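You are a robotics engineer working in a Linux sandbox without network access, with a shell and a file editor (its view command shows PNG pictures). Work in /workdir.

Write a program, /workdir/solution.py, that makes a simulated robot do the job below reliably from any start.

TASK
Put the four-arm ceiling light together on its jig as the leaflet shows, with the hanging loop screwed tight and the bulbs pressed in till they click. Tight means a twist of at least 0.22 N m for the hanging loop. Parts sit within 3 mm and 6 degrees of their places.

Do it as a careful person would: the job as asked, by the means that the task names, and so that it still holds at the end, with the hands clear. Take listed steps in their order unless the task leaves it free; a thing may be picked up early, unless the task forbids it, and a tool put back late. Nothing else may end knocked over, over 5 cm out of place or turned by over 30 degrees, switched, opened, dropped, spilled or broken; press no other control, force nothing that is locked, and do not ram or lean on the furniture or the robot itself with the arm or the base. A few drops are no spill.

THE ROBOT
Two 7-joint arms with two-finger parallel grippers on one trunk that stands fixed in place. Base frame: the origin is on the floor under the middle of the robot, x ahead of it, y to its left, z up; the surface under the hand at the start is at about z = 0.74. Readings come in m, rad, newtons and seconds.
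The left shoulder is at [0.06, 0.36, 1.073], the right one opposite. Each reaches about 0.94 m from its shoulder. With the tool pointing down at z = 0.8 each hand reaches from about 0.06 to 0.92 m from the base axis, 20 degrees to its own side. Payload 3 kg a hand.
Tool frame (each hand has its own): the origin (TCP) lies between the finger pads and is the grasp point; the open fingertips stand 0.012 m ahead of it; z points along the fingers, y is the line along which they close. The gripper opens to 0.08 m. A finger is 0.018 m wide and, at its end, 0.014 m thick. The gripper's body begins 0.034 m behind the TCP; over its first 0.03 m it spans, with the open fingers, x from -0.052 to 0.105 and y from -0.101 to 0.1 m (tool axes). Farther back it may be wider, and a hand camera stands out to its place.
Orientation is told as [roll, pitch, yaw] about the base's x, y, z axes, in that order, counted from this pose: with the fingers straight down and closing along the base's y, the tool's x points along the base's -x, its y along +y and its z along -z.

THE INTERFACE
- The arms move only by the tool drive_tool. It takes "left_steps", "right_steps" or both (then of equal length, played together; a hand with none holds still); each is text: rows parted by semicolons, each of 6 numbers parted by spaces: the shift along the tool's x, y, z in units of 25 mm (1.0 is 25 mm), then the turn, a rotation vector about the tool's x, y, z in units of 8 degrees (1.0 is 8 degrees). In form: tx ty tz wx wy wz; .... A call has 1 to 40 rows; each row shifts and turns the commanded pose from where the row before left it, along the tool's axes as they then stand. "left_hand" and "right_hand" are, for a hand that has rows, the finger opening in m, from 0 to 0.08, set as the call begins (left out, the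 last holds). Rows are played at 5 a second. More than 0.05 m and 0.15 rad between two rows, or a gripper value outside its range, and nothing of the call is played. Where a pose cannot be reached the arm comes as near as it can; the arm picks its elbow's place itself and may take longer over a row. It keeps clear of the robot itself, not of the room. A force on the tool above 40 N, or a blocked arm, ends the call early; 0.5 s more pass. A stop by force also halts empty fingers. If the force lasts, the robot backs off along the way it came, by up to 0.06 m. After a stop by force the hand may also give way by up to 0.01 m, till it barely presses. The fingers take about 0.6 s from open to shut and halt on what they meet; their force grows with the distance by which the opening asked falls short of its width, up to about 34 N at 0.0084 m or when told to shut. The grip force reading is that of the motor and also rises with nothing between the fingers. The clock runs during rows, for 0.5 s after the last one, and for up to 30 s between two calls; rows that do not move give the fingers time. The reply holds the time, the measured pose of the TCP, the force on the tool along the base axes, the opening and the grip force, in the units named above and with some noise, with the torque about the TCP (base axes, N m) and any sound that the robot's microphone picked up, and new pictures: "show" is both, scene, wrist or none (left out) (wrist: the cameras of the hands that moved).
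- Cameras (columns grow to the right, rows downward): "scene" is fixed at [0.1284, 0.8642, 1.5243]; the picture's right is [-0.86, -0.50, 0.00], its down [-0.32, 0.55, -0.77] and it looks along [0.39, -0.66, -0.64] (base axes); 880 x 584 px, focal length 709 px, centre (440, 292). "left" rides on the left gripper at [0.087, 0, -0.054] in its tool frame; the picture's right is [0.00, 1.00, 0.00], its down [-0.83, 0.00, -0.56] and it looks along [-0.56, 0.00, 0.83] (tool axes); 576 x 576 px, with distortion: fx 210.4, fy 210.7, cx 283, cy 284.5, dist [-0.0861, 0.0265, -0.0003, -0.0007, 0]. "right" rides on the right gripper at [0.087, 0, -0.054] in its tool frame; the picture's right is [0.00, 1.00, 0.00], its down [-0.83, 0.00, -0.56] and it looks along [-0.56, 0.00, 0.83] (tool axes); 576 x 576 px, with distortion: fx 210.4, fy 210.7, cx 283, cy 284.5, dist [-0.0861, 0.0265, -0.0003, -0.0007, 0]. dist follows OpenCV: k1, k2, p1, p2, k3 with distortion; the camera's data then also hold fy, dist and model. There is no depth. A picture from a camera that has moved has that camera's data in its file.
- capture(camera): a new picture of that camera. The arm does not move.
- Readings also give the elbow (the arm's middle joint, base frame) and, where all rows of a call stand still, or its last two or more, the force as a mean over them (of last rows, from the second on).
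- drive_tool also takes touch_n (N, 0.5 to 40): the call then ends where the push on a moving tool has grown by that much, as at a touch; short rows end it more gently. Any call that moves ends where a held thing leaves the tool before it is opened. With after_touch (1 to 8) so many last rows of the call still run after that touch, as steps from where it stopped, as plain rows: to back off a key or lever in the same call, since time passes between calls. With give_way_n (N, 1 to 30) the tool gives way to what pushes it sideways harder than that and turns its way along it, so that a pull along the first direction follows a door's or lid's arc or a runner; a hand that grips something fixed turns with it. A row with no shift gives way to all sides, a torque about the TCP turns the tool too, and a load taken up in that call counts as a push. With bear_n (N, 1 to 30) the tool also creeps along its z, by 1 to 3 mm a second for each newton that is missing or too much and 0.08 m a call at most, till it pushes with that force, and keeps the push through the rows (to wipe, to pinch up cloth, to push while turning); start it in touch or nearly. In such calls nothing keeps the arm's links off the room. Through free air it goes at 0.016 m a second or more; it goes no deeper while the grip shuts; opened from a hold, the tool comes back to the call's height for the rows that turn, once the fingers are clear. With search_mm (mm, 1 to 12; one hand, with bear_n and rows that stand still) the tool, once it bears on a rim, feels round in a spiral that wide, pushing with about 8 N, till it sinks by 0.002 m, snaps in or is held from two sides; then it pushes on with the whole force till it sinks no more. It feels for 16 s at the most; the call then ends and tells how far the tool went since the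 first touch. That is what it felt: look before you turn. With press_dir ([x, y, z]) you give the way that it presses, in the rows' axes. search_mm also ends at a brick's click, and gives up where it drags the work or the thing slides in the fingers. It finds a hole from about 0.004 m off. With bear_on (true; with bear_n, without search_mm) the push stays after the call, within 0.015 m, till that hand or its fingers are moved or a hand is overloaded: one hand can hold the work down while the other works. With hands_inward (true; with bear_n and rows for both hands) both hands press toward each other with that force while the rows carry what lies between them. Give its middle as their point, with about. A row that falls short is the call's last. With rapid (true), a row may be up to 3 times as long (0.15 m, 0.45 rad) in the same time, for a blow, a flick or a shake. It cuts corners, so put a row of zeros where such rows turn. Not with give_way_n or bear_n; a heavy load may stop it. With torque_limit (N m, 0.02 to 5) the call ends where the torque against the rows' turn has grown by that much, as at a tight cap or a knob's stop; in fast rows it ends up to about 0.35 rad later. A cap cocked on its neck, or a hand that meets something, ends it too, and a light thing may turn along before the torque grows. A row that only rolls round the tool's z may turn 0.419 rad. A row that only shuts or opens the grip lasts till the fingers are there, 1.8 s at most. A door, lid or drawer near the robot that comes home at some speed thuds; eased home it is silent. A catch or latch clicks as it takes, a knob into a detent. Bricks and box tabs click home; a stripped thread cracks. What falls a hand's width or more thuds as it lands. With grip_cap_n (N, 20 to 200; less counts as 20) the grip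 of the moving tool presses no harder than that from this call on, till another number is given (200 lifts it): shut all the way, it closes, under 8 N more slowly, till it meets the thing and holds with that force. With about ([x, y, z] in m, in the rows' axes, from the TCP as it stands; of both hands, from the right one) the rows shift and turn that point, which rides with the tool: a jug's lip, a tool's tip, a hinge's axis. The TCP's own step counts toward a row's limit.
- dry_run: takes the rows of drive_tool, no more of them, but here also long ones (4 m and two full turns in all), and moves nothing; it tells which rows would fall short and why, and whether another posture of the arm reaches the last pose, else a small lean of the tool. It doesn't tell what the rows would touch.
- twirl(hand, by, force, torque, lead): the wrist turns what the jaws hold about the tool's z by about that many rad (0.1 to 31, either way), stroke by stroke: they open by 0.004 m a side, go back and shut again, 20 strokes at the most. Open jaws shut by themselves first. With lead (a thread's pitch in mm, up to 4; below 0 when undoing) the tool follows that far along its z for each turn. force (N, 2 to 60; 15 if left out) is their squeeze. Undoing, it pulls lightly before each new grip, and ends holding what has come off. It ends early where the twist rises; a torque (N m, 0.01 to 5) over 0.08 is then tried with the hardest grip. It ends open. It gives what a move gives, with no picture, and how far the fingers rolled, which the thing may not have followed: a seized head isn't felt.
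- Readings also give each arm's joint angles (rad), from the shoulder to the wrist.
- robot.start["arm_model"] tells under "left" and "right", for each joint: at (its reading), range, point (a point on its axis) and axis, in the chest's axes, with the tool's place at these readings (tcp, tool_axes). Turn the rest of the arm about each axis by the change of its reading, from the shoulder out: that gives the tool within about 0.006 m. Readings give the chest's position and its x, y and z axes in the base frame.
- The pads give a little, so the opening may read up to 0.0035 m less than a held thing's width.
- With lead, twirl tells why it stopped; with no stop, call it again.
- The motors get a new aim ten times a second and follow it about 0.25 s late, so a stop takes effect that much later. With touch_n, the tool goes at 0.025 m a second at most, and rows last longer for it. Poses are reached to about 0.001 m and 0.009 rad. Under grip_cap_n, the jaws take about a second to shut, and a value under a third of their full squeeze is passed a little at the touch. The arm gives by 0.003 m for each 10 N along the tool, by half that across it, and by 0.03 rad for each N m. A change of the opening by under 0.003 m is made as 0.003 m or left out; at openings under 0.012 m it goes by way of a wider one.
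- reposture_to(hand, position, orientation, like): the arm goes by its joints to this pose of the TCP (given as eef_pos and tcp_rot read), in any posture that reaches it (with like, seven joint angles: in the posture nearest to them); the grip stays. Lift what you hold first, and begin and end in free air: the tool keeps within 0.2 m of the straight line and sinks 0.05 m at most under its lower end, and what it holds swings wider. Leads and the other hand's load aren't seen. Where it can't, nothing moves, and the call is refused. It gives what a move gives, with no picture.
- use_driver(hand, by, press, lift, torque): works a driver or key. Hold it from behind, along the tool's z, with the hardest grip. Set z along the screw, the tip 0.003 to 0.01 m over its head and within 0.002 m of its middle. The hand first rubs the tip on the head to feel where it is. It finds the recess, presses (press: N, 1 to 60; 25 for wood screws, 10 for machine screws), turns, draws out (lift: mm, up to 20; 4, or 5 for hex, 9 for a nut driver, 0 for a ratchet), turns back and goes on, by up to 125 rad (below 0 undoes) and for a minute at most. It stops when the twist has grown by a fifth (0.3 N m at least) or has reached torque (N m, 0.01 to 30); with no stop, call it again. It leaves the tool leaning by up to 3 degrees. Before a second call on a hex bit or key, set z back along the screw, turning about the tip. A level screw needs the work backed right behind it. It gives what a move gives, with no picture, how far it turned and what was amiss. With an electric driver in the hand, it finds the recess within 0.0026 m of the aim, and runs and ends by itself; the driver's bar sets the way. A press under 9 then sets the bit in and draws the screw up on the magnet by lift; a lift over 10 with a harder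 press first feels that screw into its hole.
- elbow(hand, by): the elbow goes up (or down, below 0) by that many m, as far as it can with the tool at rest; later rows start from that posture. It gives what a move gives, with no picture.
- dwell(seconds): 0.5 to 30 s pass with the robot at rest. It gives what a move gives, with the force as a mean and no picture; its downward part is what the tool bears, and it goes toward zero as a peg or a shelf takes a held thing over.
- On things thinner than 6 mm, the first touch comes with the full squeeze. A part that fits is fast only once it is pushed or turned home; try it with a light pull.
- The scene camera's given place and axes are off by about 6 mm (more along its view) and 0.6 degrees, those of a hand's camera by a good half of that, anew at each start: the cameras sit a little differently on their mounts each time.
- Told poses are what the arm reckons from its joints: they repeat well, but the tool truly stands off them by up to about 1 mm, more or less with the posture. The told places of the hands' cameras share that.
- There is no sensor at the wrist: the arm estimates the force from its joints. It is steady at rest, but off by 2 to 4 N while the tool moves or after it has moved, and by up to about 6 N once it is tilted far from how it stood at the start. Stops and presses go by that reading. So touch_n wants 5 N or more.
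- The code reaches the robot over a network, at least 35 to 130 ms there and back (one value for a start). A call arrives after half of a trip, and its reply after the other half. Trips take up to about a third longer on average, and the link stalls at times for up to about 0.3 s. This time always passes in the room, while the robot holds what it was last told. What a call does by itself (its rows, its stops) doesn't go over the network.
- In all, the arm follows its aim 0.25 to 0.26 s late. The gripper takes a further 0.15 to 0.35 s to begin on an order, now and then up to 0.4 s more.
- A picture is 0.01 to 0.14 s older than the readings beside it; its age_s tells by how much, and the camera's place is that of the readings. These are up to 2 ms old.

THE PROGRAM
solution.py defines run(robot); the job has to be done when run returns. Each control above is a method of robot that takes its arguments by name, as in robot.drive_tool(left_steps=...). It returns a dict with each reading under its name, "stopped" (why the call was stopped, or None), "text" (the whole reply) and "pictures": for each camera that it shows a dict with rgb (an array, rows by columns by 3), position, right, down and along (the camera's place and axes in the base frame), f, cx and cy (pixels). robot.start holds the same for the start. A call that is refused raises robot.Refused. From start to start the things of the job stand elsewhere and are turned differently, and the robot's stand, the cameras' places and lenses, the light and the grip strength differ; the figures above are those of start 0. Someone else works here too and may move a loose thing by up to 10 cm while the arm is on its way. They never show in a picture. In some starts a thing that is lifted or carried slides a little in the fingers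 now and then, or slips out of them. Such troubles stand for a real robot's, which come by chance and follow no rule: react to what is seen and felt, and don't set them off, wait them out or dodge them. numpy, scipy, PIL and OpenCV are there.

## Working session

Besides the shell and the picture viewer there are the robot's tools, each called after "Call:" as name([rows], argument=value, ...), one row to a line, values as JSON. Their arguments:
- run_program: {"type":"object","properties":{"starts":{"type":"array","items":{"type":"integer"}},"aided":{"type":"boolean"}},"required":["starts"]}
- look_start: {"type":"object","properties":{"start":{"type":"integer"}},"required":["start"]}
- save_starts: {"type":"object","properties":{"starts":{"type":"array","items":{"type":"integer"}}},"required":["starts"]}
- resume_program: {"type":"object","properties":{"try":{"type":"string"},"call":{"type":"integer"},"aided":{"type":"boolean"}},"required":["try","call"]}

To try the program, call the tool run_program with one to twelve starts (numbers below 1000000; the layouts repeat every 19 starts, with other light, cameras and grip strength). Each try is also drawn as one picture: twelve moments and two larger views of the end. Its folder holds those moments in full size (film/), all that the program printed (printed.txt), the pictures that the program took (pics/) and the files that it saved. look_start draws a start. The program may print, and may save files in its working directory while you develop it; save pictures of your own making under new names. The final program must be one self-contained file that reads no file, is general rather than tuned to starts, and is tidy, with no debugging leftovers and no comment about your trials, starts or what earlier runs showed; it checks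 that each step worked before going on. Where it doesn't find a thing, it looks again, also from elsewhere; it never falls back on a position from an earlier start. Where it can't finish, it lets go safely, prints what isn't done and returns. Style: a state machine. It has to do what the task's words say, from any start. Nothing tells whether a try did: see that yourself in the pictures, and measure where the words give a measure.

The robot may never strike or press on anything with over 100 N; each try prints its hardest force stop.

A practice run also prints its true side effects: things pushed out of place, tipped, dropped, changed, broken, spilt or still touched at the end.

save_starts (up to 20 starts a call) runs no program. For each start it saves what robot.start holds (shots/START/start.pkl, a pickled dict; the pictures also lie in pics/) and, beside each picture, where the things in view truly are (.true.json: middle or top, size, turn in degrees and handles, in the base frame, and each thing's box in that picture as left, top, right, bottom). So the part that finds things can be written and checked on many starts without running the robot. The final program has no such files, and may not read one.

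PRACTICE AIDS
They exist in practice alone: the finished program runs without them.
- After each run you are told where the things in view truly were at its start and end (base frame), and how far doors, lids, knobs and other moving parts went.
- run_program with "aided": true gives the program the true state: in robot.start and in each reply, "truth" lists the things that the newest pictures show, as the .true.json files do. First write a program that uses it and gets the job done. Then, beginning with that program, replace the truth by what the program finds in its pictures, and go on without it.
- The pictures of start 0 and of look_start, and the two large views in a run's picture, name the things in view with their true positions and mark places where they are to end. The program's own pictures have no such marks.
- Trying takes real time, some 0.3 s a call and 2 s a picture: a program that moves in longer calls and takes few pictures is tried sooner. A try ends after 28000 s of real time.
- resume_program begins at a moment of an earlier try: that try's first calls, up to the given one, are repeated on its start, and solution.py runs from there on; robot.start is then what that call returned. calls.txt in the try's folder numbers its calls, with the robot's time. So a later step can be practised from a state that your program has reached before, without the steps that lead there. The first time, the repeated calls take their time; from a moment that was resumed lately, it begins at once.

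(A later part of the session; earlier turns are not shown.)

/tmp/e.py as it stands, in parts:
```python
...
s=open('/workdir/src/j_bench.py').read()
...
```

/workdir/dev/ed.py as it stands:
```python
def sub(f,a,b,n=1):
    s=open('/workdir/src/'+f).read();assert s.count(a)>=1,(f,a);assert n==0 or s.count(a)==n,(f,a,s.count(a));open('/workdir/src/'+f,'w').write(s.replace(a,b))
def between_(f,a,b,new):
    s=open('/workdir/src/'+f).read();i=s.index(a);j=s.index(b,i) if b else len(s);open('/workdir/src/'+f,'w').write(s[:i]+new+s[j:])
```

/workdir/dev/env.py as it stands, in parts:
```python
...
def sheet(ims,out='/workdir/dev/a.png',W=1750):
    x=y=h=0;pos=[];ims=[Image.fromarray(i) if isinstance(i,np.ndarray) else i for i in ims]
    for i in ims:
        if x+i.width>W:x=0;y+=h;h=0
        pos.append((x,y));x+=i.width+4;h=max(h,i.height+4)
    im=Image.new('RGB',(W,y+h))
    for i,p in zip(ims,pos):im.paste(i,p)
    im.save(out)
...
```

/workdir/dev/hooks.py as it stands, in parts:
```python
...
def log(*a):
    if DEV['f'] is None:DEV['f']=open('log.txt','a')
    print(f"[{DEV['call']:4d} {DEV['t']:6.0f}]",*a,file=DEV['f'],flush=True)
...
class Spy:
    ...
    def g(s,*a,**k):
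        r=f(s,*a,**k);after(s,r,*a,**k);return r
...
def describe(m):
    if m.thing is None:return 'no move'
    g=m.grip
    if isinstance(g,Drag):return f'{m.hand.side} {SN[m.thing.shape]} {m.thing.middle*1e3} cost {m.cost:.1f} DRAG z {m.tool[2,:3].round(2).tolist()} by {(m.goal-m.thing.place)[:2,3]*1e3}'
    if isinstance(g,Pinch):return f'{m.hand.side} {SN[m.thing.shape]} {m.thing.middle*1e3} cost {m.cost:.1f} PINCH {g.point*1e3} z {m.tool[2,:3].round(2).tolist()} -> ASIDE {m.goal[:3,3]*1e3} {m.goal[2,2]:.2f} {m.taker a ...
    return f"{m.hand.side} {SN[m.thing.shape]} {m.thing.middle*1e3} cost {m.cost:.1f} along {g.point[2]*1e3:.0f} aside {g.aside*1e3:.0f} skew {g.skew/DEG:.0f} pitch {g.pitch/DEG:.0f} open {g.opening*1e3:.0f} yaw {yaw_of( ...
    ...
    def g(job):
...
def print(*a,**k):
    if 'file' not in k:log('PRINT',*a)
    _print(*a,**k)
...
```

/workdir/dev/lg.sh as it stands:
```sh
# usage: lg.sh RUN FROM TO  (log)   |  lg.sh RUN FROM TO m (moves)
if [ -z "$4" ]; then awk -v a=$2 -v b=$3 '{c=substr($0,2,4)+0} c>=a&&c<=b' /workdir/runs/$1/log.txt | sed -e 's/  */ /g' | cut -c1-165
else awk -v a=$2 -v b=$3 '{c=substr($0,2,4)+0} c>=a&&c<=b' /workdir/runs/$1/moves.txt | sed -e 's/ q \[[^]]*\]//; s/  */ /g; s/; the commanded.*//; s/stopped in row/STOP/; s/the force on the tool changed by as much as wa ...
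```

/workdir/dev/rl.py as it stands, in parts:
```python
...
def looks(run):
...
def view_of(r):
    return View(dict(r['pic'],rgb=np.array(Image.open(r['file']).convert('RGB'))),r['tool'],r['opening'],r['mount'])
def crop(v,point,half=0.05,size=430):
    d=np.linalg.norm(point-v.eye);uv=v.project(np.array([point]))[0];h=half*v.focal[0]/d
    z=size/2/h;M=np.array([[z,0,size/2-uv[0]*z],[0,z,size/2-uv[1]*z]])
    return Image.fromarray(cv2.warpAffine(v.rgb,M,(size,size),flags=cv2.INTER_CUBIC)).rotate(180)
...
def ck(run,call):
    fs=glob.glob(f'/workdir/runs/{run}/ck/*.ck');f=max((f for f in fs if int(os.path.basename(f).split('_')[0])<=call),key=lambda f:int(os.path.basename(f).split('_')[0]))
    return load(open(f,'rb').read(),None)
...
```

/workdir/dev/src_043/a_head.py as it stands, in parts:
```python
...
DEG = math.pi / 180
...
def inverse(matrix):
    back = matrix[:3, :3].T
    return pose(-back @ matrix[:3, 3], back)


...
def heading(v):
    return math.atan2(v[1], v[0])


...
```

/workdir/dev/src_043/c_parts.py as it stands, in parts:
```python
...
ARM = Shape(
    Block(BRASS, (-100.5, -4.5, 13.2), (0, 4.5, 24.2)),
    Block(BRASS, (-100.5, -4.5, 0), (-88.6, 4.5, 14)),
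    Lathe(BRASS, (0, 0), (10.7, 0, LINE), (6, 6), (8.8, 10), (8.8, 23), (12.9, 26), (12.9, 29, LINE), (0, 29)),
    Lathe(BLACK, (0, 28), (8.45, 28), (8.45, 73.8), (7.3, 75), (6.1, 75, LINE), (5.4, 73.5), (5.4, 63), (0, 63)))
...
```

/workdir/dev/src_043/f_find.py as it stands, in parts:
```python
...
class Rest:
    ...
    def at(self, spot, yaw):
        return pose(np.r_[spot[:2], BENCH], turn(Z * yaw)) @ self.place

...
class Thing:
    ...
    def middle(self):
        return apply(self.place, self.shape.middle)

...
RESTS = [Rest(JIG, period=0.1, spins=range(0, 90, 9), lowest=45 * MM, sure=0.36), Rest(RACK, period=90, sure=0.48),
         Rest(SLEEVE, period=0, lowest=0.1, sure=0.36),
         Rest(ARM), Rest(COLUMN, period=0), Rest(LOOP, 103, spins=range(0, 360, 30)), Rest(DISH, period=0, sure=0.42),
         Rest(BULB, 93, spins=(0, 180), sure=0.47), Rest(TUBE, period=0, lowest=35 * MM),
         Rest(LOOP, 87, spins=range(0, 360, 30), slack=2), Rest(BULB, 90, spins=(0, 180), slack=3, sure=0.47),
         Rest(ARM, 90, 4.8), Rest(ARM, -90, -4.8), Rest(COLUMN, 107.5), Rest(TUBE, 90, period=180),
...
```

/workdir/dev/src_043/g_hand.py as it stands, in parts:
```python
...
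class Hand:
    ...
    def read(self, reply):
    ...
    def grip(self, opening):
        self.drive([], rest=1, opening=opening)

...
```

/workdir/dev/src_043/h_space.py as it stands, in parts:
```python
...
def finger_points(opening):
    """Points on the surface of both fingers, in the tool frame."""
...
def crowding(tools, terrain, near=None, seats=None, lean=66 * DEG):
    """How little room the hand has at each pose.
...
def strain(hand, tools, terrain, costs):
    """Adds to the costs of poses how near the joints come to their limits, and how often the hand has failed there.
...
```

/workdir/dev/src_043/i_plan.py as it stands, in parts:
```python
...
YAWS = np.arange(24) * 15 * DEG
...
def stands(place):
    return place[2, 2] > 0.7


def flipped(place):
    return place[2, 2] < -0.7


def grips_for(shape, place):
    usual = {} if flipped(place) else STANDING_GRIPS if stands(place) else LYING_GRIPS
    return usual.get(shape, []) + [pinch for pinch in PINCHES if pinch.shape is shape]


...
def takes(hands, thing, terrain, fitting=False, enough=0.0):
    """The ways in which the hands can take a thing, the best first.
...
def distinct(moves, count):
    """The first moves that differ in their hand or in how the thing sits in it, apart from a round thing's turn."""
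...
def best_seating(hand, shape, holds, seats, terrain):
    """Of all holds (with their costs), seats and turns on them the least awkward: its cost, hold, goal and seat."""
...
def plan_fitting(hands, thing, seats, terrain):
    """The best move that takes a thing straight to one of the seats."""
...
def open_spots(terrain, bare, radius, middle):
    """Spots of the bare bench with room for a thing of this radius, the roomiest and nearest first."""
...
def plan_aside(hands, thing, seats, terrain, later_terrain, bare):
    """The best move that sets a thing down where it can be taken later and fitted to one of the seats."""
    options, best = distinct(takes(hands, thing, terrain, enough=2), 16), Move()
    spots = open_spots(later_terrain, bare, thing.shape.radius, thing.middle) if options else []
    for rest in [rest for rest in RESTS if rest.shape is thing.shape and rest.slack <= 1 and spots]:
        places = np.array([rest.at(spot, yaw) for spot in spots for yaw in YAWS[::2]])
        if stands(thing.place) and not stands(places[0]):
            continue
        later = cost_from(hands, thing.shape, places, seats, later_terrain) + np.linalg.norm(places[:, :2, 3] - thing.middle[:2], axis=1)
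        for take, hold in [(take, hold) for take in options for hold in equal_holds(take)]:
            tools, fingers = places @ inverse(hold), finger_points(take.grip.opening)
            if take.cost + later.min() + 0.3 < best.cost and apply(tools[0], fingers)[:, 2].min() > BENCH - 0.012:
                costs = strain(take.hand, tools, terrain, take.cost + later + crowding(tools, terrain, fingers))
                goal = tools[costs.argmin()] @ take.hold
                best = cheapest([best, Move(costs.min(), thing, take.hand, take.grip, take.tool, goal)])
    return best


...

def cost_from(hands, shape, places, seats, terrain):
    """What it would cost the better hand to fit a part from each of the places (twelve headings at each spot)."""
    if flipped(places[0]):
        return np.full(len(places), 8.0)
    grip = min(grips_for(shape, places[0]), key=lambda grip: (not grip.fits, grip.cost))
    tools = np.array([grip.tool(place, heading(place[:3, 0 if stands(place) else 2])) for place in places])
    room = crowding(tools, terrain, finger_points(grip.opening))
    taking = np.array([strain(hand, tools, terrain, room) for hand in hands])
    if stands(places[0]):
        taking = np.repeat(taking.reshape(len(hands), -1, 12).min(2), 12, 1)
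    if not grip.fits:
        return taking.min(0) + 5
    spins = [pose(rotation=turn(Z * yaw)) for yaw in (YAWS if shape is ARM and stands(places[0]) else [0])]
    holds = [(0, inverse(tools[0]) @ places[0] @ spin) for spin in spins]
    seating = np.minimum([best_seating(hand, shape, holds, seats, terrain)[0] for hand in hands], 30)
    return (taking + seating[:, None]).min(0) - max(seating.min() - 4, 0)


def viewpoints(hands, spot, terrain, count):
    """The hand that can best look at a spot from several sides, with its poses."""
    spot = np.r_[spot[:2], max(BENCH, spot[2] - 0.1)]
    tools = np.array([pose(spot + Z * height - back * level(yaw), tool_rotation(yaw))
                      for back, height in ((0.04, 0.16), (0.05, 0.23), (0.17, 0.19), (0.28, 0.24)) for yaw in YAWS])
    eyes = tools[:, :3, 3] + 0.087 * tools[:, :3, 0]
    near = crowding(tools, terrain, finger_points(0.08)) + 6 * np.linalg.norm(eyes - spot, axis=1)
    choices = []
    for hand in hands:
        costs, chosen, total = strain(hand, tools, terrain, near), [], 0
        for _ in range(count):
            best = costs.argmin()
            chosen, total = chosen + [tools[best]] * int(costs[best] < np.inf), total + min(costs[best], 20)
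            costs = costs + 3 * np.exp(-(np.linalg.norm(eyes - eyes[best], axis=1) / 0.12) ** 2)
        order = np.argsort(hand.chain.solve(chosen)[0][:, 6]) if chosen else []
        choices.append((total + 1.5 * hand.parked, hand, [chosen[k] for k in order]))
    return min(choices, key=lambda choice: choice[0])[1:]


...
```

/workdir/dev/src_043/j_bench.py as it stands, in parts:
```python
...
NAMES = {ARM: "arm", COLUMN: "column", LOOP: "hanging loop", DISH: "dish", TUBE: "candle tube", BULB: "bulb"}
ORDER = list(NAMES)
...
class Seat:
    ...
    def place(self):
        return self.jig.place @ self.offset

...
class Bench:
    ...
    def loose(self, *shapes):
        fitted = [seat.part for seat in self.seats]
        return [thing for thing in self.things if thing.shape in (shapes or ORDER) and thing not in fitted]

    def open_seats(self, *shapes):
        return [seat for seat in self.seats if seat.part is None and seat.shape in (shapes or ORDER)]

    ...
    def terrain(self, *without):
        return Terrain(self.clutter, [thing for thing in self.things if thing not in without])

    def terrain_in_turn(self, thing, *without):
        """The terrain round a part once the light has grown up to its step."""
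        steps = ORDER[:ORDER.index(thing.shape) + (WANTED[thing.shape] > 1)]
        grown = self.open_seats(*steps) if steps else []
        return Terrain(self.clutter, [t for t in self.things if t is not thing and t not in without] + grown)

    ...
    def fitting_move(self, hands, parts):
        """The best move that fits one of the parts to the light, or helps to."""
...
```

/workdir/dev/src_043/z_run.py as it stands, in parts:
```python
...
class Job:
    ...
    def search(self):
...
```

```bash
cd /workdir && python - <<'E'
exec(open('/workdir/dev/rl.py').read())
L=looks('044_start111')
last=None
for c in L:
    if 60<c<252:
        a=[(np.round(np.array(t['centre'])*1e3).tolist(),t['tilt']) for t in L[c]['truth'] if 'arm' in t['name'] and abs(t['centre'][0]-.6)<.03 and abs(t['centre'][1]-.03)<.03]
        if a and a!=last:print(c,a);last=a
E
sh dev/lg.sh 044_start111 60 200 | grep -E "PRINT|MOVE|NOTE" | cut -c1-150
```

```text
129 [([601.0, 29.0, 853.0], 0)]
131 [([601.0, 30.0, 843.0], 0)]
137 [([603.0, 30.0, 824.0], 18)]
245 [([598.0, 36.0, 824.0], 13)]
[ 70 290] MOVE right TUBE [578.3 47.1 760.6] cost 1.8 along 34 aside 0 skew 0 pitch 0 open 38 yaw 45 -> ASIDE [460. 60. 740.] cpu 1.3
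[ 80 316] PRINT injected drop TUBE [553.9 54.4 881.7]
[ 81 318] PRINT The candle tube slipped out of the fingers.
[ 88 340] NOTE found TUBE [558.7 54.2 760.6] 0.79 ERR [-0.3 1.2 0.5] tilt 0.0/0
[ 88 340] MOVE right TUBE [558.7 54.2 760.6] cost 1.5 along 34 aside 0 skew 0 pitch 20 open 38 yaw -210 -> ASIDE [460. 60. 740.] cpu 1.5
[ 101 373] MOVE left ARM [756. 193.9 777.5] cost 0.7 along 66 aside 0 skew 0 pitch 0 open 31 yaw -15 -> SEAT [569.5 160.4 775. ] cpu 0.7
[ 120 441] MOVE left ARM [526.7 345.3 777.5] cost 0.5 along 66 aside 0 skew 0 pitch 20 open 31 yaw 30 -> SEAT [569.4 -2.2 775. ] cpu 0.7
[ 137 488] MOVE left ARM [631.2 422. 777.5] cost 0.4 along 66 aside 0 skew 0 pitch 0 open 31 yaw -75 -> SEAT [732.2 160.3 775. ] cpu 0.7
[ 147 514] PRINT injected drop ARM [693.1 370.8 839.2]
[ 148 515] PRINT The arm slipped out of the fingers.
[ 155 536] NOTE found ARM [645. 384. 777.5] 0.65 ERR [ 0. -1. 0.5] tilt 0.0/0 dyaw -0.1
[ 155 536] MOVE left ARM [805.2 331.8 777.5] cost 0.7 along 66 aside 0 skew 0 pitch 20 open 31 yaw -240 -> SEAT [732.2 160.3 775. ] cpu 0.6
[ 171 586] MOVE left ARM [645. 384. 777.5] cost 0.4 along 66 aside 0 skew 0 pitch 0 open 31 yaw 30 -> SEAT [732.1 -2.3 775. ] cpu 0.5
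[ 188 635] MOVE left COLUMN [352.9 184.9 782.5] cost 0.6 along 79 aside 0 skew 0 pitch -20 open 38 yaw -210 -> SEAT [650.8 79.1 799. ] cpu 0.6
[ 199 669] PRINT injected drop COLUMN [420.9 152.5 849.6]
[ 200 670] PRINT The column slipped out of the fingers.
```

```bash
cd /workdir && cat > dev/t45.py <<'E'
exec(open('/workdir/dev/rl.py').read())
job,state,call=ck('044_start108',210);print(state,call)
b=job.bench;H=job.hands
t=b.loose(ARM)[0];print(t.place.round(2),[s.place[:3,3] for s in b.open_seats(ARM)])
T=b.terrain(t)
for m in distinct(takes(H,t,T,enough=9),30):
    m.goal=t.place;print(describe(m))
print(describe(plan_fitting(H,t,b.open_seats(ARM),T)))
spots=open_spots(b.terrain_in_turn(t),b.bare,t.shape.radius,t.middle);print(np.array(spots)*1e3)
for rest in [r for r in RESTS if r.shape is ARM]:
    places = np.array([rest.at(spot, yaw) for spot in spots for yaw in YAWS[::2]])
    print(cost_from(H,ARM,places,b.open_seats(ARM),b.terrain_in_turn(t)).reshape(-1,12))
E
python dev/t45.py
```

```text
State.CHOOSE 210
[[ 0.9 -0.1 -0.5  0.5]
 [-0.5  0.  -0.9  0.1]
 [ 0.1  1.  -0.   0.8]
 [ 0.   0.   0.   1. ]] [array([ 0.8, -0. ,  0.8])]
right ARM [461.2 101.5 750. ] cost 0.3 along 62 aside 0 skew 0 pitch 20 open 31 yaw 59 -> ASIDE [517.9 111.6 753.2]
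right ARM [461.2 101.5 750. ] cost 0.3 along 62 aside 0 skew 0 pitch 0 open 31 yaw 59 -> ASIDE [517.9 111.6 753.2]
right ARM [461.2 101.5 750. ] cost 0.3 along 62 aside 0 skew 0 pitch 45 open 31 yaw 59 -> ASIDE [517.9 111.6 753.2]
left ARM [461.2 101.5 750. ] cost 0.4 along 62 aside 0 skew 0 pitch 45 open 31 yaw -121 -> ASIDE [517.9 111.6 753.2]
right ARM [461.2 101.5 750. ] cost 0.5 along 62 aside 0 skew 0 pitch -20 open 31 yaw -121 -> ASIDE [517.9 111.6 753.2]
right ARM [461.2 101.5 750. ] cost 0.5 along 62 aside 0 skew 0 pitch 45 open 31 yaw -121 -> ASIDE [517.9 111.6 753.2]
right ARM [461.2 101.5 750. ] cost 0.5 along 62 aside 0 skew 0 pitch 0 open 31 yaw -121 -> ASIDE [517.9 111.6 753.2]
left ARM [461.2 101.5 750. ] cost 0.6 along 62 aside 0 skew 0 pitch 45 open 31 yaw 59 -> ASIDE [517.9 111.6 753.2]
right ARM [461.2 101.5 750. ] cost 0.6 along 62 aside 0 skew 0 pitch 35 open 31 yaw 59 -> ASIDE [517.9 111.6 753.2]
left ARM [461.2 101.5 750. ] cost 0.7 along 62 aside 0 skew 0 pitch 20 open 31 yaw -121 -> ASIDE [517.9 111.6 753.2]
left ARM [461.2 101.5 750. ] cost 0.7 along 62 aside 0 skew 0 pitch -20 open 31 yaw -121 -> ASIDE [517.9 111.6 753.2]
left ARM [461.2 101.5 750. ] cost 0.7 along 62 aside 0 skew 0 pitch 20 open 31 yaw 59 -> ASIDE [517.9 111.6 753.2]
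left ARM [461.2 101.5 750. ] cost 0.9 along 62 aside 0 skew 0 pitch 35 open 31 yaw -121 -> ASIDE [517.9 111.6 753.2]
left ARM [461.2 101.5 750. ] cost 0.9 along 62 aside 0 skew 0 pitch 35 open 31 yaw 59 -> ASIDE [517.9 111.6 753.2]
left ARM [461.2 101.5 750. ] cost 0.9 along 62 aside 0 skew 0 pitch 0 open 31 yaw -121 -> ASIDE [517.9 111.6 753.2]
left ARM [461.2 101.5 750. ] cost 0.9 along 62 aside 0 skew 0 pitch 0 open 31 yaw 59 -> ASIDE [517.9 111.6 753.2]
right ARM [461.2 101.5 750. ] cost 2.3 along 19 aside 0 skew 90 pitch 0 open 25 yaw -31 -> ASIDE [517.9 111.6 753.2]
right ARM [461.2 101.5 750. ] cost 2.3 along 19 aside 0 skew 90 pitch 0 open 25 yaw -211 -> ASIDE [517.9 111.6 753.2]
right ARM [461.2 101.5 750. ] cost 2.3 along 62 aside 0 skew 25 pitch 20 open 38 yaw 84 -> ASIDE [517.9 111.6 753.2]
right ARM [461.2 101.5 750. ] cost 2.3 along 62 aside 0 skew -25 pitch 0 open 38 yaw 34 -> ASIDE [517.9 111.6 753.2]
right ARM [461.2 101.5 750. ] cost 2.3 along 62 aside 0 skew 25 pitch 0 open 38 yaw 84 -> ASIDE [517.9 111.6 753.2]
right ARM [461.2 101.5 750. ] cost 2.3 along 62 aside 0 skew -25 pitch 0 open 38 yaw -146 -> ASIDE [517.9 111.6 753.2]
right ARM [461.2 101.5 750. ] cost 2.3 along 19 aside 0 skew 90 pitch 20 open 25 yaw -31 -> ASIDE [517.9 111.6 753.2]
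right ARM [461.2 101.5 750. ] cost 2.3 along 19 aside 0 skew 90 pitch -20 open 25 yaw -211 -> ASIDE [517.9 111.6 753.2]
right ARM [461.2 101.5 750. ] cost 2.4 along 19 aside 0 skew 90 pitch 20 open 25 yaw -211 -> ASIDE [517.9 111.6 753.2]
right ARM [461.2 101.5 750. ] cost 2.4 along 62 aside 0 skew -25 pitch 20 open 38 yaw 34 -> ASIDE [517.9 111.6 753.2]
right ARM [461.2 101.5 750. ] cost 2.5 along 62 aside 0 skew -25 pitch -20 open 38 yaw -146 -> ASIDE [517.9 111.6 753.2]
left ARM [461.2 101.5 750. ] cost 2.6 along 19 aside 0 skew 90 pitch 20 open 25 yaw -31 -> ASIDE [517.9 111.6 753.2]
right ARM [461.2 101.5 750. ] cost 2.6 along 19 aside 0 skew 90 pitch 35 open 25 yaw -211 -> ASIDE [517.9 111.6 753.2]
left ARM [461.2 101.5 750. ] cost 2.6 along 19 aside 0 skew 90 pitch -20 open 25 yaw -211 -> ASIDE [517.9 111.6 753.2]
no move
[[ 460.  100.]
 [ 420.  180.]
 [ 420.  280.]
 [ 500.  240.]
 [ 420.  380.]
 [ 400.   20.]
 [ 680.  300.]
 [ 400. -400.]
 [ 680.  400.]
 [ 480. -440.]]
[[ 4.2  4.2  4.2  4.2  4.2  4.2  4.2  4.2  4.2  4.2  4.2  4.2]
 [ 4.2  4.2  4.2  4.2  4.2  4.2  4.2  4.2  4.2  4.2  4.2  4.2]
 [ 4.2  4.2  4.2  4.2  4.2  4.2  4.2  4.2  4.2  4.2  4.2  4.2]
 [ 4.2  4.2  4.2  4.2  4.2  4.2  4.2  4.2  4.2  4.2  4.2  4.2]
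 [30.6 30.6 30.6 30.6 30.6 30.6 30.6 30.6 30.6 30.6 30.6 30.6]
 [ 4.3  4.3  4.3  4.3  4.3  4.3  4.3  4.3  4.3  4.3  4.3  4.3]
 [29.5 29.5 29.5 29.5 29.5 29.5 29.5 29.5 29.5 29.5 29.5 29.5]
 [ 5.8  5.8  5.8  5.8  5.8  5.8  5.8  5.8  5.8  5.8  5.8  5.8]
 [29.5 29.5 29.5 29.5 29.5 29.5 29.5 29.5 29.5 29.5 29.5 29.5]
 [ 4.6  4.6  4.6  4.6  4.6  4.6  4.6  4.6  4.6  4.6  4.6  4.6]]
[[22.1  inf  inf  inf  5.2  4.2  4.2  4.2  4.2  4.2  4.6  4.2]
 [ 4.2  5.2  inf  4.3  4.2  4.2  4.3  4.4  inf  4.3  4.2  4.2]
 [ 4.2  4.2  6.1  4.3  4.2  4.2  4.3  4.6  inf  inf  4.3  4.2]
 [ inf  inf  inf 22.1  6.1  4.3  4.2  4.3  inf  4.2  4.2  4.6]
 [ 4.3  8.6  5.2  4.3  4.2  4.2  4.3  4.5  inf  inf  4.4  4.3]
 [ 5.3  6.1  inf  4.3  4.2  4.2  4.2  4.2  4.2  4.2  5.2  4.6]
 [ inf  inf  inf  inf  4.4  4.3  8.6  6.1  4.8  inf  inf  inf]
 [ 4.2  4.3  inf  inf  5.2  4.3  4.4  4.8  inf  inf  4.4  4.3]
 [ 4.6  5.3  inf  inf  4.5  4.2  4.2  5.4  inf  inf  4.5  4.3]
 [ 8.6 22.1  5.2  inf  inf  inf  5.3  4.3  inf  inf  4.2  4.3]]
[[ inf  1.   1.2  1.1  1.   1.   1.   1.   inf  inf  inf  inf]
 [ 1.   1.1  inf  inf  1.1  1.   1.   1.   1.   inf  5.4  1.1]
 [ 2.   1.1  1.2  inf  1.4  1.2  1.   1.   1.   1.   1.   1.1]
 [ 2.9  2.1  1.4  inf  1.1  1.   1.   inf  inf  inf  inf  1.1]
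 [ 1.   1.   1.1  inf  inf  1.3  1.1  1.   1.   1.1  2.  18.9]
 [ 1.   1.2  1.2  1.   1.   1.   1.1  1.1  2.9  inf  1.4  1. ]
 [ 2.9  1.   1.3  inf 19.   inf  inf  inf  inf  inf  inf  2.9]
 [ inf  1.7  1.7  inf  2.4  1.6  1.3  1.3  1.2  1.3  1.3  5.6]
 [ 1.   1.   1.5  inf  inf 19.1  1.4  1.1  1.   inf  inf  1.5]
 [ inf  inf  1.8  inf  1.4  1.3  1.2  1.2  1.2  1.6  5.6  inf]]
```

```bash
cd /workdir && sh dev/lg.sh 044_start111 120 138; sh dev/lg.sh 044_start111 126 138 m; cat > dev/v8.py <<'E'
exec(open('/workdir/dev/rl.py').read())
ims=[]
L=looks('044_start111');p=np.array([.6,.03,.80])
for c in (129,131,137,239):
    v=view_of(L[c]);ims.append(crop(v,p,0.09,500))
sheet(ims,W=1020)
E
python dev/v8.py
```

```text
[ 120 441] settle [-0.1 -0.3 -0.1] [-0.2 -0.1 -0.1]
[ 120 441] seat sup 0.63 moved [ 0. 0.5 -0.1] [0. 0. 0.] [569.5 160.9 774.9]
[ 120 441] support ARM [600.8 129.9 812.2] 0.74 ERR [ 0.7 -0.1 0.2] tilt 0.3/0 dyaw 0.2
[ 120 441] CHOOSE
[ 120 441] MOVE left ARM [526.7 345.3 777.5] cost 0.5 along 66 aside 0 skew 0 pitch 20 open 31 yaw 30 -> SEAT [569.4 -2.2 775. ] cpu 0.7
[ 120 441] APPROACH
[ 122 449] settle [ 0.2 -0. 0.8] [-0.2 -0.1 -0. ]
[ 122 449] support ARM [527. 345.3 777.5] 0.6 ERR [ 1.1 -0.7 0.5] tilt 0.0/0 dyaw 0.0
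[ 122 449] GRASP
[ 124 455] lower gap 0.1 xy [-0.1 -0. ] F [ 1.5 -0.2 1.3] 
[ 125 456] grip w 16.6
[ 126 458] CARRY
[ 128 471] INSERT
[ 129 472] settle [-0.1 -0.4 -1.5] [ 0.1 -0. -0.1]
[ 129 472] hold True sup 0.62 moved [-0.1 -0.4 0.3] [-0.1 -0.3 0.1] ERR [-1. -0.6 -0.4] tilt 0.2/0 dyaw 0.8
[ 129 472] seat sup 0.62 moved [-1.1 0.8 -0.3] [0. 0. 0.] [568.4 -1.5 774.7]
[ 130 475] lower gap -0.4 xy [-0.2 0.3] F [ 1.2 -0.1 0.3] 
[ 131 476] settle [-0.2 0.3 -0.3] [-0.2 0. -0.2]
[ 131 476] hold True sup 0.62 moved [-0.2 0.3 -0.3] [-0.3 -0.1 0. ] ERR [-1.6 -0.8 0. ] tilt 0.4/0 dyaw 0.6
[ 131 476] seat sup 0.62 moved [-1.1 0.8 -0.3] [0. 0. 0.] [568.4 -1.4 774.7]
[ 132 478] lower gap 0.3 xy [0.2 0.1] F [1.8 0.8 0.6] 
[ 133 481] lower gap 6.7 xy [-1. -2.3] F [-0.7 -1.8 0.8] stop
[ 134 483] lower gap 3.8 xy [-1.4 -3.1] F [-3.2 -3.7 9.4] 
[ 134 483] RELEASE
[ 137 488] settle [ 0.1 0. -0.9] [ 0.5 -0. 0.1]
[ 137 488] seat sup 0.59 moved [-0.9 0.8 -0.4] [0. 0. 0.] [568.6 -1.5 774.6]
[ 137 488] support ARM [599. 30. 812.2] 0.37 ERR [ -4.1 -0.1 -11.8] tilt 0.4/18 dyaw 8.2
[ 137 488] CHOOSE
[ 137 488] MOVE left ARM [631.2 422. 777.5] cost 0.4 along 66 aside 0 skew 0 pitch 0 open 31 yaw -75 -> SEAT [732.2 160.3 775. ] cpu 0.7
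[ 137 488] APPROACH
[ 126 457.6] l 4 {} -> [569.7 340.1 840.5] [ 0.3 20.2 30. ] F [ 1.6 -0.9 -0.7] T [-0.06, 0.13, -0.13] w 16.6 
[ 127 467.1] l 40 {} -> [513.4 25.4 866.8] [ 1. 18.1 -85.4] F [ 0.8 -0.5 -0.5] T [-0.15, 0.24, -0.01] w 16.6 
[ 128 471.0] l 16 {} -> [569.2 -2.6 881.9] [ 0.4 20.2 -98.2] F [0.3 0.1 0.4] T [-0.25, 0.03, -0.1] w 16.6 
[ 129 472.0] l 2 {'show': 'wrist'} -> [569.4 -2.5 881.6] [ 0.3 20.2 -98.2] F [ 0.9 -0.3 -0.3] T [-0.2, 0.07, -0.02] w 16.6 
[ 130 474.9] l 7 {'touch_n': 7} -> [568.6 -1.4 871.7] [ 0.3 20.2 -98.2] F [ 1.2 -0.1 0.3] T [-0.15, 0.15, 0.07] w 16.6 
[ 131 476.0] l 2 {'show': 'wrist'} -> [568.6 -1.4 871.8] [ 0.3 20.2 -98.2] F [ 1.1 -0.1 0.3] T [-0.17, 0.14, 0.06] w 16.6 
[ 132 478.2] l 4 {'touch_n': 7} -> [569. -1.3 869.3] [ 0.1 20.9 -97.8] F [1.8 0.8 0.6] T [-0.15, 0.2, 0.04] w 16.6 
[ 133 481.0] l 12 {'touch_n': 7} -> [567.8 -3.7 843.7] [ 0.2 20.8 -97.7] F [-0.7 -1.8 0.8] T [-0.05, 0.05, 0.07] w 16.3 ["STOP 10 (left hand): touch
[ 134 483.1] l 7 {'touch_n': 10} -> [567.4 -4.5 840.8] [ 0.6 21.1 -97.5] F [-3.2 -3.7 9.4] T [-0.06, 0.04, 0.2] w 16.3 
[ 135 485.2] l 1 {'left_hand': 0.0313} -> [567.3 -4.5 840.9] [ 0.6 21.1 -97.5] F [ 1.7 -0.2 1.4] T [-0.24, 0.2, 0.11] w 31.4 
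[ 136 486.6] l 4 {} -> [568.9 -1.2 880.9] [ 0. 20.9 -97.8] F [ 1. 0.1 -1.4] T [-0.05, 0.11, -0.19] w 31.4 
[ 137 487.7] l 2 {'show': 'wrist'} -> [568.9 -1.4 881.1] [ 0. 20.9 -97.8] F [ 0.9 0. -1.1] T [-0.05, 0.11, -0.2] w 31.4 
[ 138 497.9] l 39 {'left_hand': 0.0309} -> [674.3 412.8 877. ] [ -0.1 0.3 -74.9] F [1.2 0. 0.7] T [-0.09, 0.08, -0.06] w 31.4 
```

View /workdir/dev/a.png

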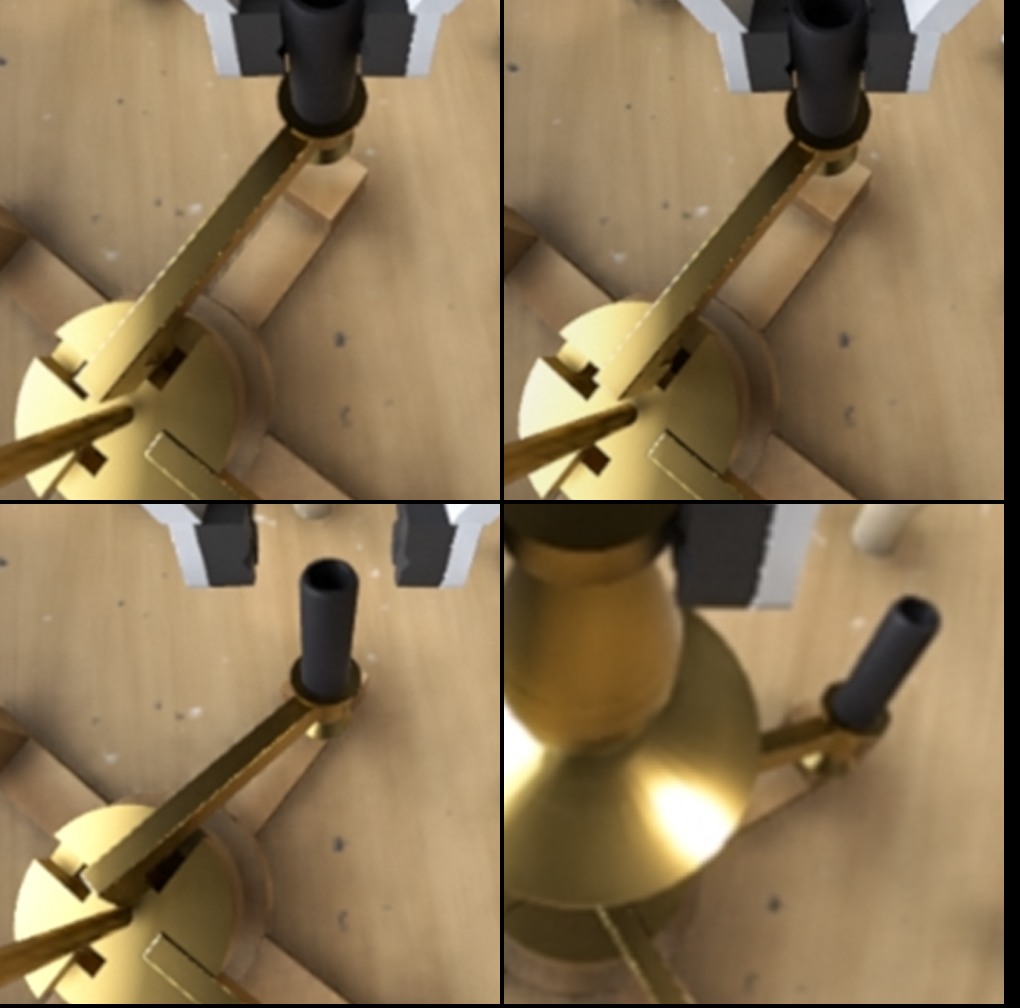

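```bash
cd /workdir && cat > dev/st.py <<'E'
import glob,re,collections,numpy as np
S=collections.defaultdict(list);Hh=collections.defaultdict(list);Se=collections.defaultdict(list)
for f in sorted(glob.glob('runs/0[34]*/log.txt')):
    ls=open(f).read().split('\n');shape=None
    for i,l in enumerate(ls):
        m=re.search(r'MOVE \w+ (\w+)',l)
        if m:shape=m[1]
        m=re.search(r'hold (\w+) sup ([\d.]+)',l)
        if m:Hh[shape].append((float(m[2]),f[5:-8],l[1:5]))
        m=re.search(r'seat sup ([\d.]+)',l)
        if m:Se[shape].append((float(m[1]),f[5:-8],l[1:5]))
        if l.endswith('RELEASE'):
            gaps=[]
            for k in range(i-1,0,-1):
                m=re.search(r'lower gap (\S+)',ls[k])
                if m:gaps.append(float(m[1]))
                if 'seat sup' in ls[k]:break
            for k in range(i,min(i+8,len(ls))):
                m=re.search(r'support (\w+) \[.*?\] (\S+) ?(.*)',ls[k])
                if m:S[m[1]].append((float(m[2].replace('None','0')),gaps[::-1][1:],f[5:-8],ls[k][1:5],m[3]));break
for s,v in S.items():
    a=np.array([x[0] for x in v]);print(s,len(a),np.percentile(a,[0,1,2,5,10,50]).round(2))
    for x in sorted(v)[:4]:print('   ',x)
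    print('  multi',[(x[1],x[2],x[3],x[0]) for x in v if len(x[1])>1][:12])
for name,D in(('hold',Hh),('seat',Se)):
    for s,v in D.items():print(name,s,len(v),np.percentile([x[0] for x in v],[0,1,2,5,10,50]).round(2))
E
python dev/st.py; cat src/e_fit.py
```

```text
ARM 301 [0.37 0.57 0.59 0.62 0.65 0.75]
    (0.37, [6.7, 3.8], '044_start111', ' 137', 'ERR [ -4.1  -0.1 -11.8] tilt 0.4/18 dyaw 8.2')
    (0.52, [4.2], '044_start113', '  96', 'ERR [-0.3 -1.1  0.2] tilt 0.5/0 dyaw 0.2')
    (0.53, [4.7], '044_start113', '  63', 'ERR [-0.8 -0.7  1.5] tilt 0.5/0 dyaw -0.1')
    (0.57, [4.9], '034_start60', ' 146', 'ERR [1.4 1.3 0.8] tilt 0.9/0 dyaw -0.4')
  multi [([26.3, 3.7], '034_start60', ' 164', 0.6), ([26.0, 4.8], '034_start67', ' 120', 0.78), ([24.7, 25.2, 7.2], '042_start106', ' 186', 0.71), ([6.7, 3.8], '044_start111', ' 137', 0.37)]
COLUMN 72 [0.29 0.48 0.57 0.6  0.64 0.72]
    (0.29, [30.2, 30.1], '044_start111', ' 245', 'ERR [ -0.5  -1.9 -25.5] tilt 0.0/1')
    (0.56, [25.5, 5.9], '035_start83', ' 192', 'ERR [-0.5 -0.3  0.3] tilt 0.4/0')
    (0.58, [4.7], '036_start87', ' 272', 'ERR [-0.1 -1.3  0.8] tilt 0.4/0')
    (0.59, [4.3], '044_start113', ' 137', 'ERR [-0.7 -0.1 -0.6] tilt 0.5/0')
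  multi [([26.7, 3.7], '034_start62', ' 172', 0.8), ([55.4, 4.7], '035_start72', ' 281', 0.61), ([25.5, 5.9], '035_start83', ' 192', 0.56), ([30.2, 30.1], '044_start111', ' 245', 0.29)]
LOOP 71 [0.16 0.36 0.46 0.48 0.5  0.59]
    (0.16, [4.7], '036_start84', ' 347', '')
    (0.45, [4.4], '034_start61', ' 204', '')
    (0.47, [5.2], '035_start72', ' 299', '')
    (0.48, [5.0], '030_start41', ' 218', '')
  multi [([8.5, 8.5, 5.4], '034_start66', ' 220', 0.64), ([8.8, 8.0, 5.2], '035_start77', ' 259', 0.49), ([9.2, 7.3, 4.7], '035_start81', ' 229', 0.54), ([9.3, 9.3, 3.7], '036_start88', ' 225', 0.62), ([9.2, 5.5], '036_start95', ' 177', 0.6), ([7.9, 4.8], '042_start99', ' 215', 0.64)]
DISH 278 [0.4  0.46 0.48 0.55 0.57 0.67]
    (0.4, [3.4], '042_start107', ' 459', 'ERR [ 0.   0.4 -0.2] tilt 0.5/0')
    (0.46, [3.4], '044_start115', ' 462', 'ERR [-0.6  0.2 -0.8] tilt 0.1/0')
    (0.46, [4.3], '042_start102', ' 442', 'ERR [ 0.2 -1.1  0.1] tilt 0.2/0')
    (0.46, [4.5], '044_start118', ' 311', 'ERR [-0.4  1.   0.1] tilt 0.4/0')
  multi [([8.2, 8.1], '034_start58', ' 318', 0.66), ([11.1, 10.9], '035_start75', ' 362', 0.71), ([53.0, 53.0, 7.0], '036_start87', ' 447', 0.7)]
TUBE 272 [0.27 0.46 0.55 0.58 0.62 0.75]
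    (0.27, [5.1], '044_start112', ' 490', 'ERR [-0.1  3.1 -0.4] tilt 0.0/0')
    (0.39, [4.5], '044_start114', ' 393', 'ERR [-0.4 -0.3  0.1] tilt 1.1/0')
    (0.43, [2.1], '034_start57', ' 329', 'ERR [-0.4 -0.1 -1.2] tilt 1.1/0')
    (0.47, [5.4], '035_start82', ' 449', 'ERR [ 0.2  0.7 -0.6] tilt 1.6/0')
  multi [([27.1, 4.3], '030_start38', ' 333', 0.82), ([46.4, 44.4, 4.8], '032_start56', ' 374', 0.82), ([47.1, 47.1, 5.2], '032_start59', ' 410', 0.69), ([45.7, 45.7, 4.6], '034_start60', ' 437', 0.77), ([47.9, 47.7, 5.4], '034_start61', ' 411', 0.79), ([45.9, 4.9], '034_start67', ' 415', 0.84), ([45.8, 4.7], '034_start67', ' 449', 0.76), ([46.1, 46.0, 4.3], '035_start72', ' 558', 0.57), ([19.7, 17.8], '035_start82', ' 505', 0.73), ([46.9, 46.8, 4.9], '035_start82', ' 542', 0.71), ([46.9, 46.9, 4.8], '036_start85', ' 680', 0.7), ([40.8, 4.6], '036_start87', ' 487', 0.69)]
BULB 267 [0.14 0.46 0.48 0.52 0.55 0.65]
    (0.14, [15.1, 15.1, 5.0], '035_start72', ' 634', 'ERR [-3.1 -0.1 -0.4] tilt 0.0/0')
    (0.41, [4.9], '044_start113', ' 711', 'ERR [ 0.3 -1.1 -0.2] tilt 1.1/0')
    (0.43, [14.8, 14.8, 5.6], '035_start72', ' 690', 'ERR [ 0.7  2.2 -0. ] tilt 0.5/0')
    (0.47, [6.6], '042_start102', ' 610', 'ERR [-0.2 -0.1  0.1] tilt 0.8/0')
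  multi [([14.2, 14.2, 5.6], '030_start48', ' 533', 0.67), ([6.5, 6.4], '030_start54', ' 555', 0.53), ([14.1, 14.1, 4.2], '032_start48', ' 523', 0.63), ([13.5, 13.6, 4.6], '034_start60', ' 542', 0.55), ([14.2, 14.2, 5.2], '034_start60', ' 626', 0.61), ([15.3, 15.3, 5.1], '034_start61', ' 494', 0.48), ([14.7, 14.7, 5.9], '034_start65', ' 551', 0.59), ([6.9, 5.0], '034_start66', ' 475', 0.63), ([10.4, 10.4, 1.6], '034_start67', ' 540', 0.52), ([14.1, 5.7], '034_start69', ' 482', 0.65), ([15.1, 15.1, 5.0], '035_start72', ' 634', 0.14), ([14.8, 14.8, 5.6], '035_start72', ' 690', 0.43)]
hold ARM 626 [0.26 0.53 0.57 0.59 0.61 0.7 ]
hold COLUMN 144 [0.58 0.6  0.61 0.64 0.66 0.76]
hold LOOP 148 [0.47 0.49 0.5  0.54 0.58 0.68]
hold DISH 636 [0.29 0.34 0.37 0.41 0.45 0.58]
hold TUBE 628 [0.19 0.42 0.49 0.54 0.58 0.7 ]
hold BULB 563 [0.29 0.36 0.37 0.39 0.42 0.55]
seat ARM 903 [0.37 0.42 0.44 0.47 0.5  0.59]
seat COLUMN 216 [0.32 0.34 0.36 0.4  0.42 0.52]
seat LOOP 219 [0.29 0.31 0.31 0.53 0.56 0.65]
seat DISH 842 [0.23 0.42 0.46 0.52 0.58 0.71]
seat TUBE 820 [0.31 0.39 0.44 0.52 0.57 0.72]
seat BULB 828 [0.18 0.37 0.43 0.51 0.54 0.66]


# ------------------------------------------------- measuring by the outline

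def shifts(*vectors):
    """Ways in which a pose may be off: one row (shift, turn about the origin) for each."""
    return [np.r_[v, 0, 0, 0] for v in vectors]


def turns(pivot, *vectors):
    return [np.r_[np.cross(pivot, v), v] for v in vectors]


def moved(matrix, twist):
    pivot = matrix[:3, 3]
    return shifted(turned_about(matrix, twist[3:], pivot), twist[:3] + np.cross(twist[3:], pivot))


class Outline:
    """The lines of a shape in some views, and the edges that the pictures have near them.

    For a carried shape the pose is told in the tool frame."""

    STEP = 0.25     # pixels between the samples across a line

    def __init__(self, shape, place, views, others=(), carried=False):
        self.sights = []
        for view in views:
            carrier = view.tool if carried else np.eye(4)
            frame = carrier @ place
            away = np.linalg.norm(apply(frame, shape.middle) - view.eye)
            points, tangents = shape.outline(apply(inverse(frame), view.eye), np.clip(away / 110, MM, 3 * MM))
            points, tangents = apply(frame, points), tangents @ frame[:3, :3].T
            seen = view.shows(view.project(points))
            for other, other_place in others:
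                back = inverse(other_place)
                seen[seen] = ~other.hides(apply(back, points[seen]), apply(back, view.eye), 0.3 * MM)
            if seen.any():
                points, uv = points[seen], view.project(points[seen])
                along = unit(view.project(points + tangents[seen] * 1e-4) - uv)
                across = along[:, ::-1] * [1, -1]
                gain = np.stack([((view.project(points + axis * 1e-5) - uv) * across).sum(1) / 1e-5
                                 for axis in carrier[:3, :3].T], 1)
                lever = np.c_[gain, np.cross(apply(inverse(carrier), points), gain)]
                self.sights.append((view, uv, along, across, lever))
        self.levers = np.vstack([np.zeros((0, 6))] + [sight[-1] for sight in self.sights])

    def edges(self, reach):
        """For each sample, the strength (0 to 1) of the edges at each offset, and their exact offsets."""
        ticks = np.arange(-round(reach / self.STEP) - 3, round(reach / self.STEP) + 4) * self.STEP
        strengths, offsets = [], []
        for view, uv, along, across, _ in self.sights:
            spots = uv[:, None] + ticks[:, None] * across[:, None]
            before, middle, after = (sample(view.rgb, spots + k * along[:, None], cv2.INTER_CUBIC).astype(np.float32)
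                                     for k in (-0.9, 0, 0.9))
            colour = (before + middle + after) / 3
            rise = np.linalg.norm(colour[:, 4:] - colour[:, :-4], axis=-1)
            slant = np.linalg.norm(after - before, axis=-1)[:, 3:-3] / 1.8
            faint = 4 + 0.07 * colour.mean(-1)[:, 3:-3]
            low, top, high = rise[:, :-2], rise[:, 1:-1], rise[:, 2:]
            peak = (top >= low) & (top > high) & view.shows(spots[:, 3:-3])
            strengths.append(peak * top ** 2 / (top ** 2 + faint ** 2 + 2 * slant ** 2))
            offsets.append(ticks[3:-3] + self.STEP * peak * 0.5 * (low - high) / np.minimum(low + high - 2 * top, -1e-6))
        return np.vstack(strengths), np.vstack(offsets)

    def best_match(self, ways):
        """The amounts of the given ways of moving that bring most lines onto edges."""
        slopes = self.levers @ ways.T
        reach = float(np.clip(2.2 * np.percentile(np.linalg.norm(slopes, axis=1), 90), 2, 24))
        strength, _ = self.edges(reach)
        rows, middle = np.arange(len(slopes)), strength.shape[1] // 2
        chance = np.random.default_rng(0)
        tries, scatter = np.zeros((1, len(ways))), 1.1
        for width in (max(reach / 6, 1.0), max(reach / 12, 0.8), 0.7, 0.6):
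            wide = cv2.GaussianBlur(strength.astype(np.float32), (0, 1), width / self.STEP) * width / self.STEP * 2.5
            wide = np.pad(np.minimum(wide, 1), ((0, 0), (1, 1)))
            tries = np.repeat(tries, 600 // len(tries), 0)
            tries = tries + scatter * chance.standard_normal(tries.shape)
            columns = np.clip(np.rint(tries @ slopes.T / self.STEP) + middle + 1, 0, wide.shape[1] - 1).astype(int)
            scores = wide[rows, columns].mean(1) - 0.006 * (tries ** 2).sum(1)
            tries, scatter = tries[np.argsort(-scores)[:12]], scatter * 0.35
        return tries[0]

    def nearest_edges(self, reach):
        strength, offset = self.edges(reach)
        chosen = np.arange(len(offset)), (strength * np.exp(-0.5 * (offset / (0.6 * reach)) ** 2)).argmax(1)
        return strength[chosen], offset[chosen]

    def support(self):
        """The share of the lines that lie on an edge."""
        if len(self.levers) < 12:
            return 0.0
        strength, offset = self.nearest_edges(1.5)
        return float(np.mean(strength * np.exp(-0.5 * (offset / 0.7) ** 2)))


def measure(shape, place, views, ways, others=(), carried=False):
    """Fits a pose to the pictures.  Returns it with the share of the outline that agrees."""
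    ways, gone = np.array(ways), np.zeros(len(ways))
    for reach in (None, 2.5, 1.5, 1.5):
        outline = Outline(shape, place, views, others, carried)
        if len(outline.levers) < 12:
            return place, 0.0
        if reach is None:
            step = outline.best_match(ways)
        else:
            slopes, step = outline.levers @ ways.T, np.zeros(len(ways))
            strength, offset = outline.nearest_edges(reach)
            for _ in range(6):
                weight = strength / (1 + ((offset - slopes @ step) / (0.3 * reach)) ** 2)
                step = np.linalg.solve(slopes.T @ (slopes * weight[:, None]) + 1.5 * np.eye(len(ways)),
                                       slopes.T @ (weight * offset) - 1.5 * gone)
        place, gone = moved(place, step @ ways), gone + step
    return place, Outline(shape, place, views, others, carried).support()
```

```bash
cd /workdir && cat > dev/e1.py <<'E'
exec(open('/workdir/dev/ed.py').read())
between_('i_plan.py','def cost_from(','def viewpoints(','''def cost_from(hands, shape, places, seats, terrain):
    """What it would cost the better hand to fit a part from each of the places (twelve headings at each spot)."""
    if flipped(places[0]):
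        return np.full(len(places), 8.0)
    choice = sorted(grips_for(shape, places[0]), key=lambda grip: (not grip.fits, grip.cost))
    tools = np.array([choice[0].tool(place, heading(place[:3, 0 if stands(place) else 2])) for place in places])
    room = crowding(tools, terrain, finger_points(choice[0].opening))
    taking = np.array([strain(hand, tools, terrain, room) for hand in hands])
    holds = [(0, inverse(tools[0]) @ places[0])]
    if stands(places[0]):
        taking = np.repeat(taking.reshape(len(hands), -1, 12).min(2), 12, 1)
        holds = [(grip.cost, inverse(tool) @ places[0]) for grip in choice[:3]
                 for tool in grip.tools(places[0])[:None if shape is ARM else 1]]
    seating = np.minimum([best_seating(hand, shape, holds, seats, terrain)[0] for hand in hands], 30)
    return (taking + seating[:, None]).min(0) - 0.9 * max(seating.min() - 4, 0)


''')
sub('i_plan.py','''        later = cost_from(hands, thing.shape, places, seats, later_terrain) + np.linalg.norm(places[:, :2, 3] - thing.middle[:2], axis=1)
''','''        later = cost_from(hands, thing.shape, places, seats, later_terrain) + thing.set_aside * (rest is thing.rest)
        later += np.linalg.norm(places[:, :2, 3] - thing.middle[:2], axis=1)
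''')
E
python dev/e1.py; cat > dev/t45.py <<'E'
exec(open('/workdir/dev/rl.py').read())
for c in (196,210):
    job,state,call=ck('044_start108',c);print(state,call)
    b=job.bench;H=job.hands
    t=b.loose(ARM)[0];t0=time.process_time()
    print(describe(b.fitting_move(H,[t])),time.process_time()-t0)
spots=open_spots(b.terrain_in_turn(t),b.bare,t.shape.radius,t.middle)
for rest in [r for r in RESTS if r.slack<=1 and r.shape in ORDER]:
    places = np.array([rest.at(spot, yaw) for spot in spots for yaw in YAWS[::2]]);t0=time.process_time()
    print(NAMES[rest.shape],rest.place[2,2].round(1),[ (g.pitch/DEG,g.fits) for g in sorted(grips_for(rest.shape, places[0]), key=lambda grip: (not grip.fits, grip.cost))[:3]],cost_from(H,rest.shape,places,b.open_seats(rest.shape),b.terrain_in_turn(t)).min().round(1),round(time.process_time()-t0,2))
E
python dev/t45.py; git -C /workdir status 2>/dev/null | head -1; grep -n "if not grip.fits" -r src
```

```text
State.CHOOSE 196
right DISH [500.  -79.7 747.1] cost 2.4 along 17 aside 0 skew 0 pitch 20 open 71 yaw 0 -> ASIDE [ 360. -200.  740.] 4.697478417
State.CHOOSE 210
left ARM [461.2 101.5 750. ] cost 1.2 along 62 aside 0 skew 0 pitch 45 open 31 yaw -121 -> ASIDE [441.9 142.1 740. ] 0.6287238309999994
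arm 1.0 [(0.0, True), (-20.0, True), (20.0, True)] 0.5 0.18
column 1.0 [(0.0, True), (-20.0, True), (20.0, True)] 0.4 0.17
hanging loop -0.2 [(45.0, True), (45.0, True), (45.0, True)] 0.3 0.13
dish 1.0 [(0.0, True), (-20.0, True), (20.0, True)] 0.4 0.33
bulb -0.1 [(45.0, True), (35.0, True), (45.0, True)] 0.3 0.17
candle tube 1.0 [(0.0, True), (-20.0, True), (20.0, True)] 0.4 0.32
arm 0.0 [(45.0, True), (45.0, True), (45.0, True)] 6.8 0.09
arm 0.0 [(45.0, True), (45.0, True), (45.0, True)] 1.0 0.11
column -0.3 [(55.0, True), (45.0, True), (55.0, True)] 0.7 0.16
candle tube 0.0 [(45.0, True), (45.0, True), (45.0, True)] 0.3 0.16
dish -1.0 [(0.0, False), (0.0, False)] 8.0 0.02
```

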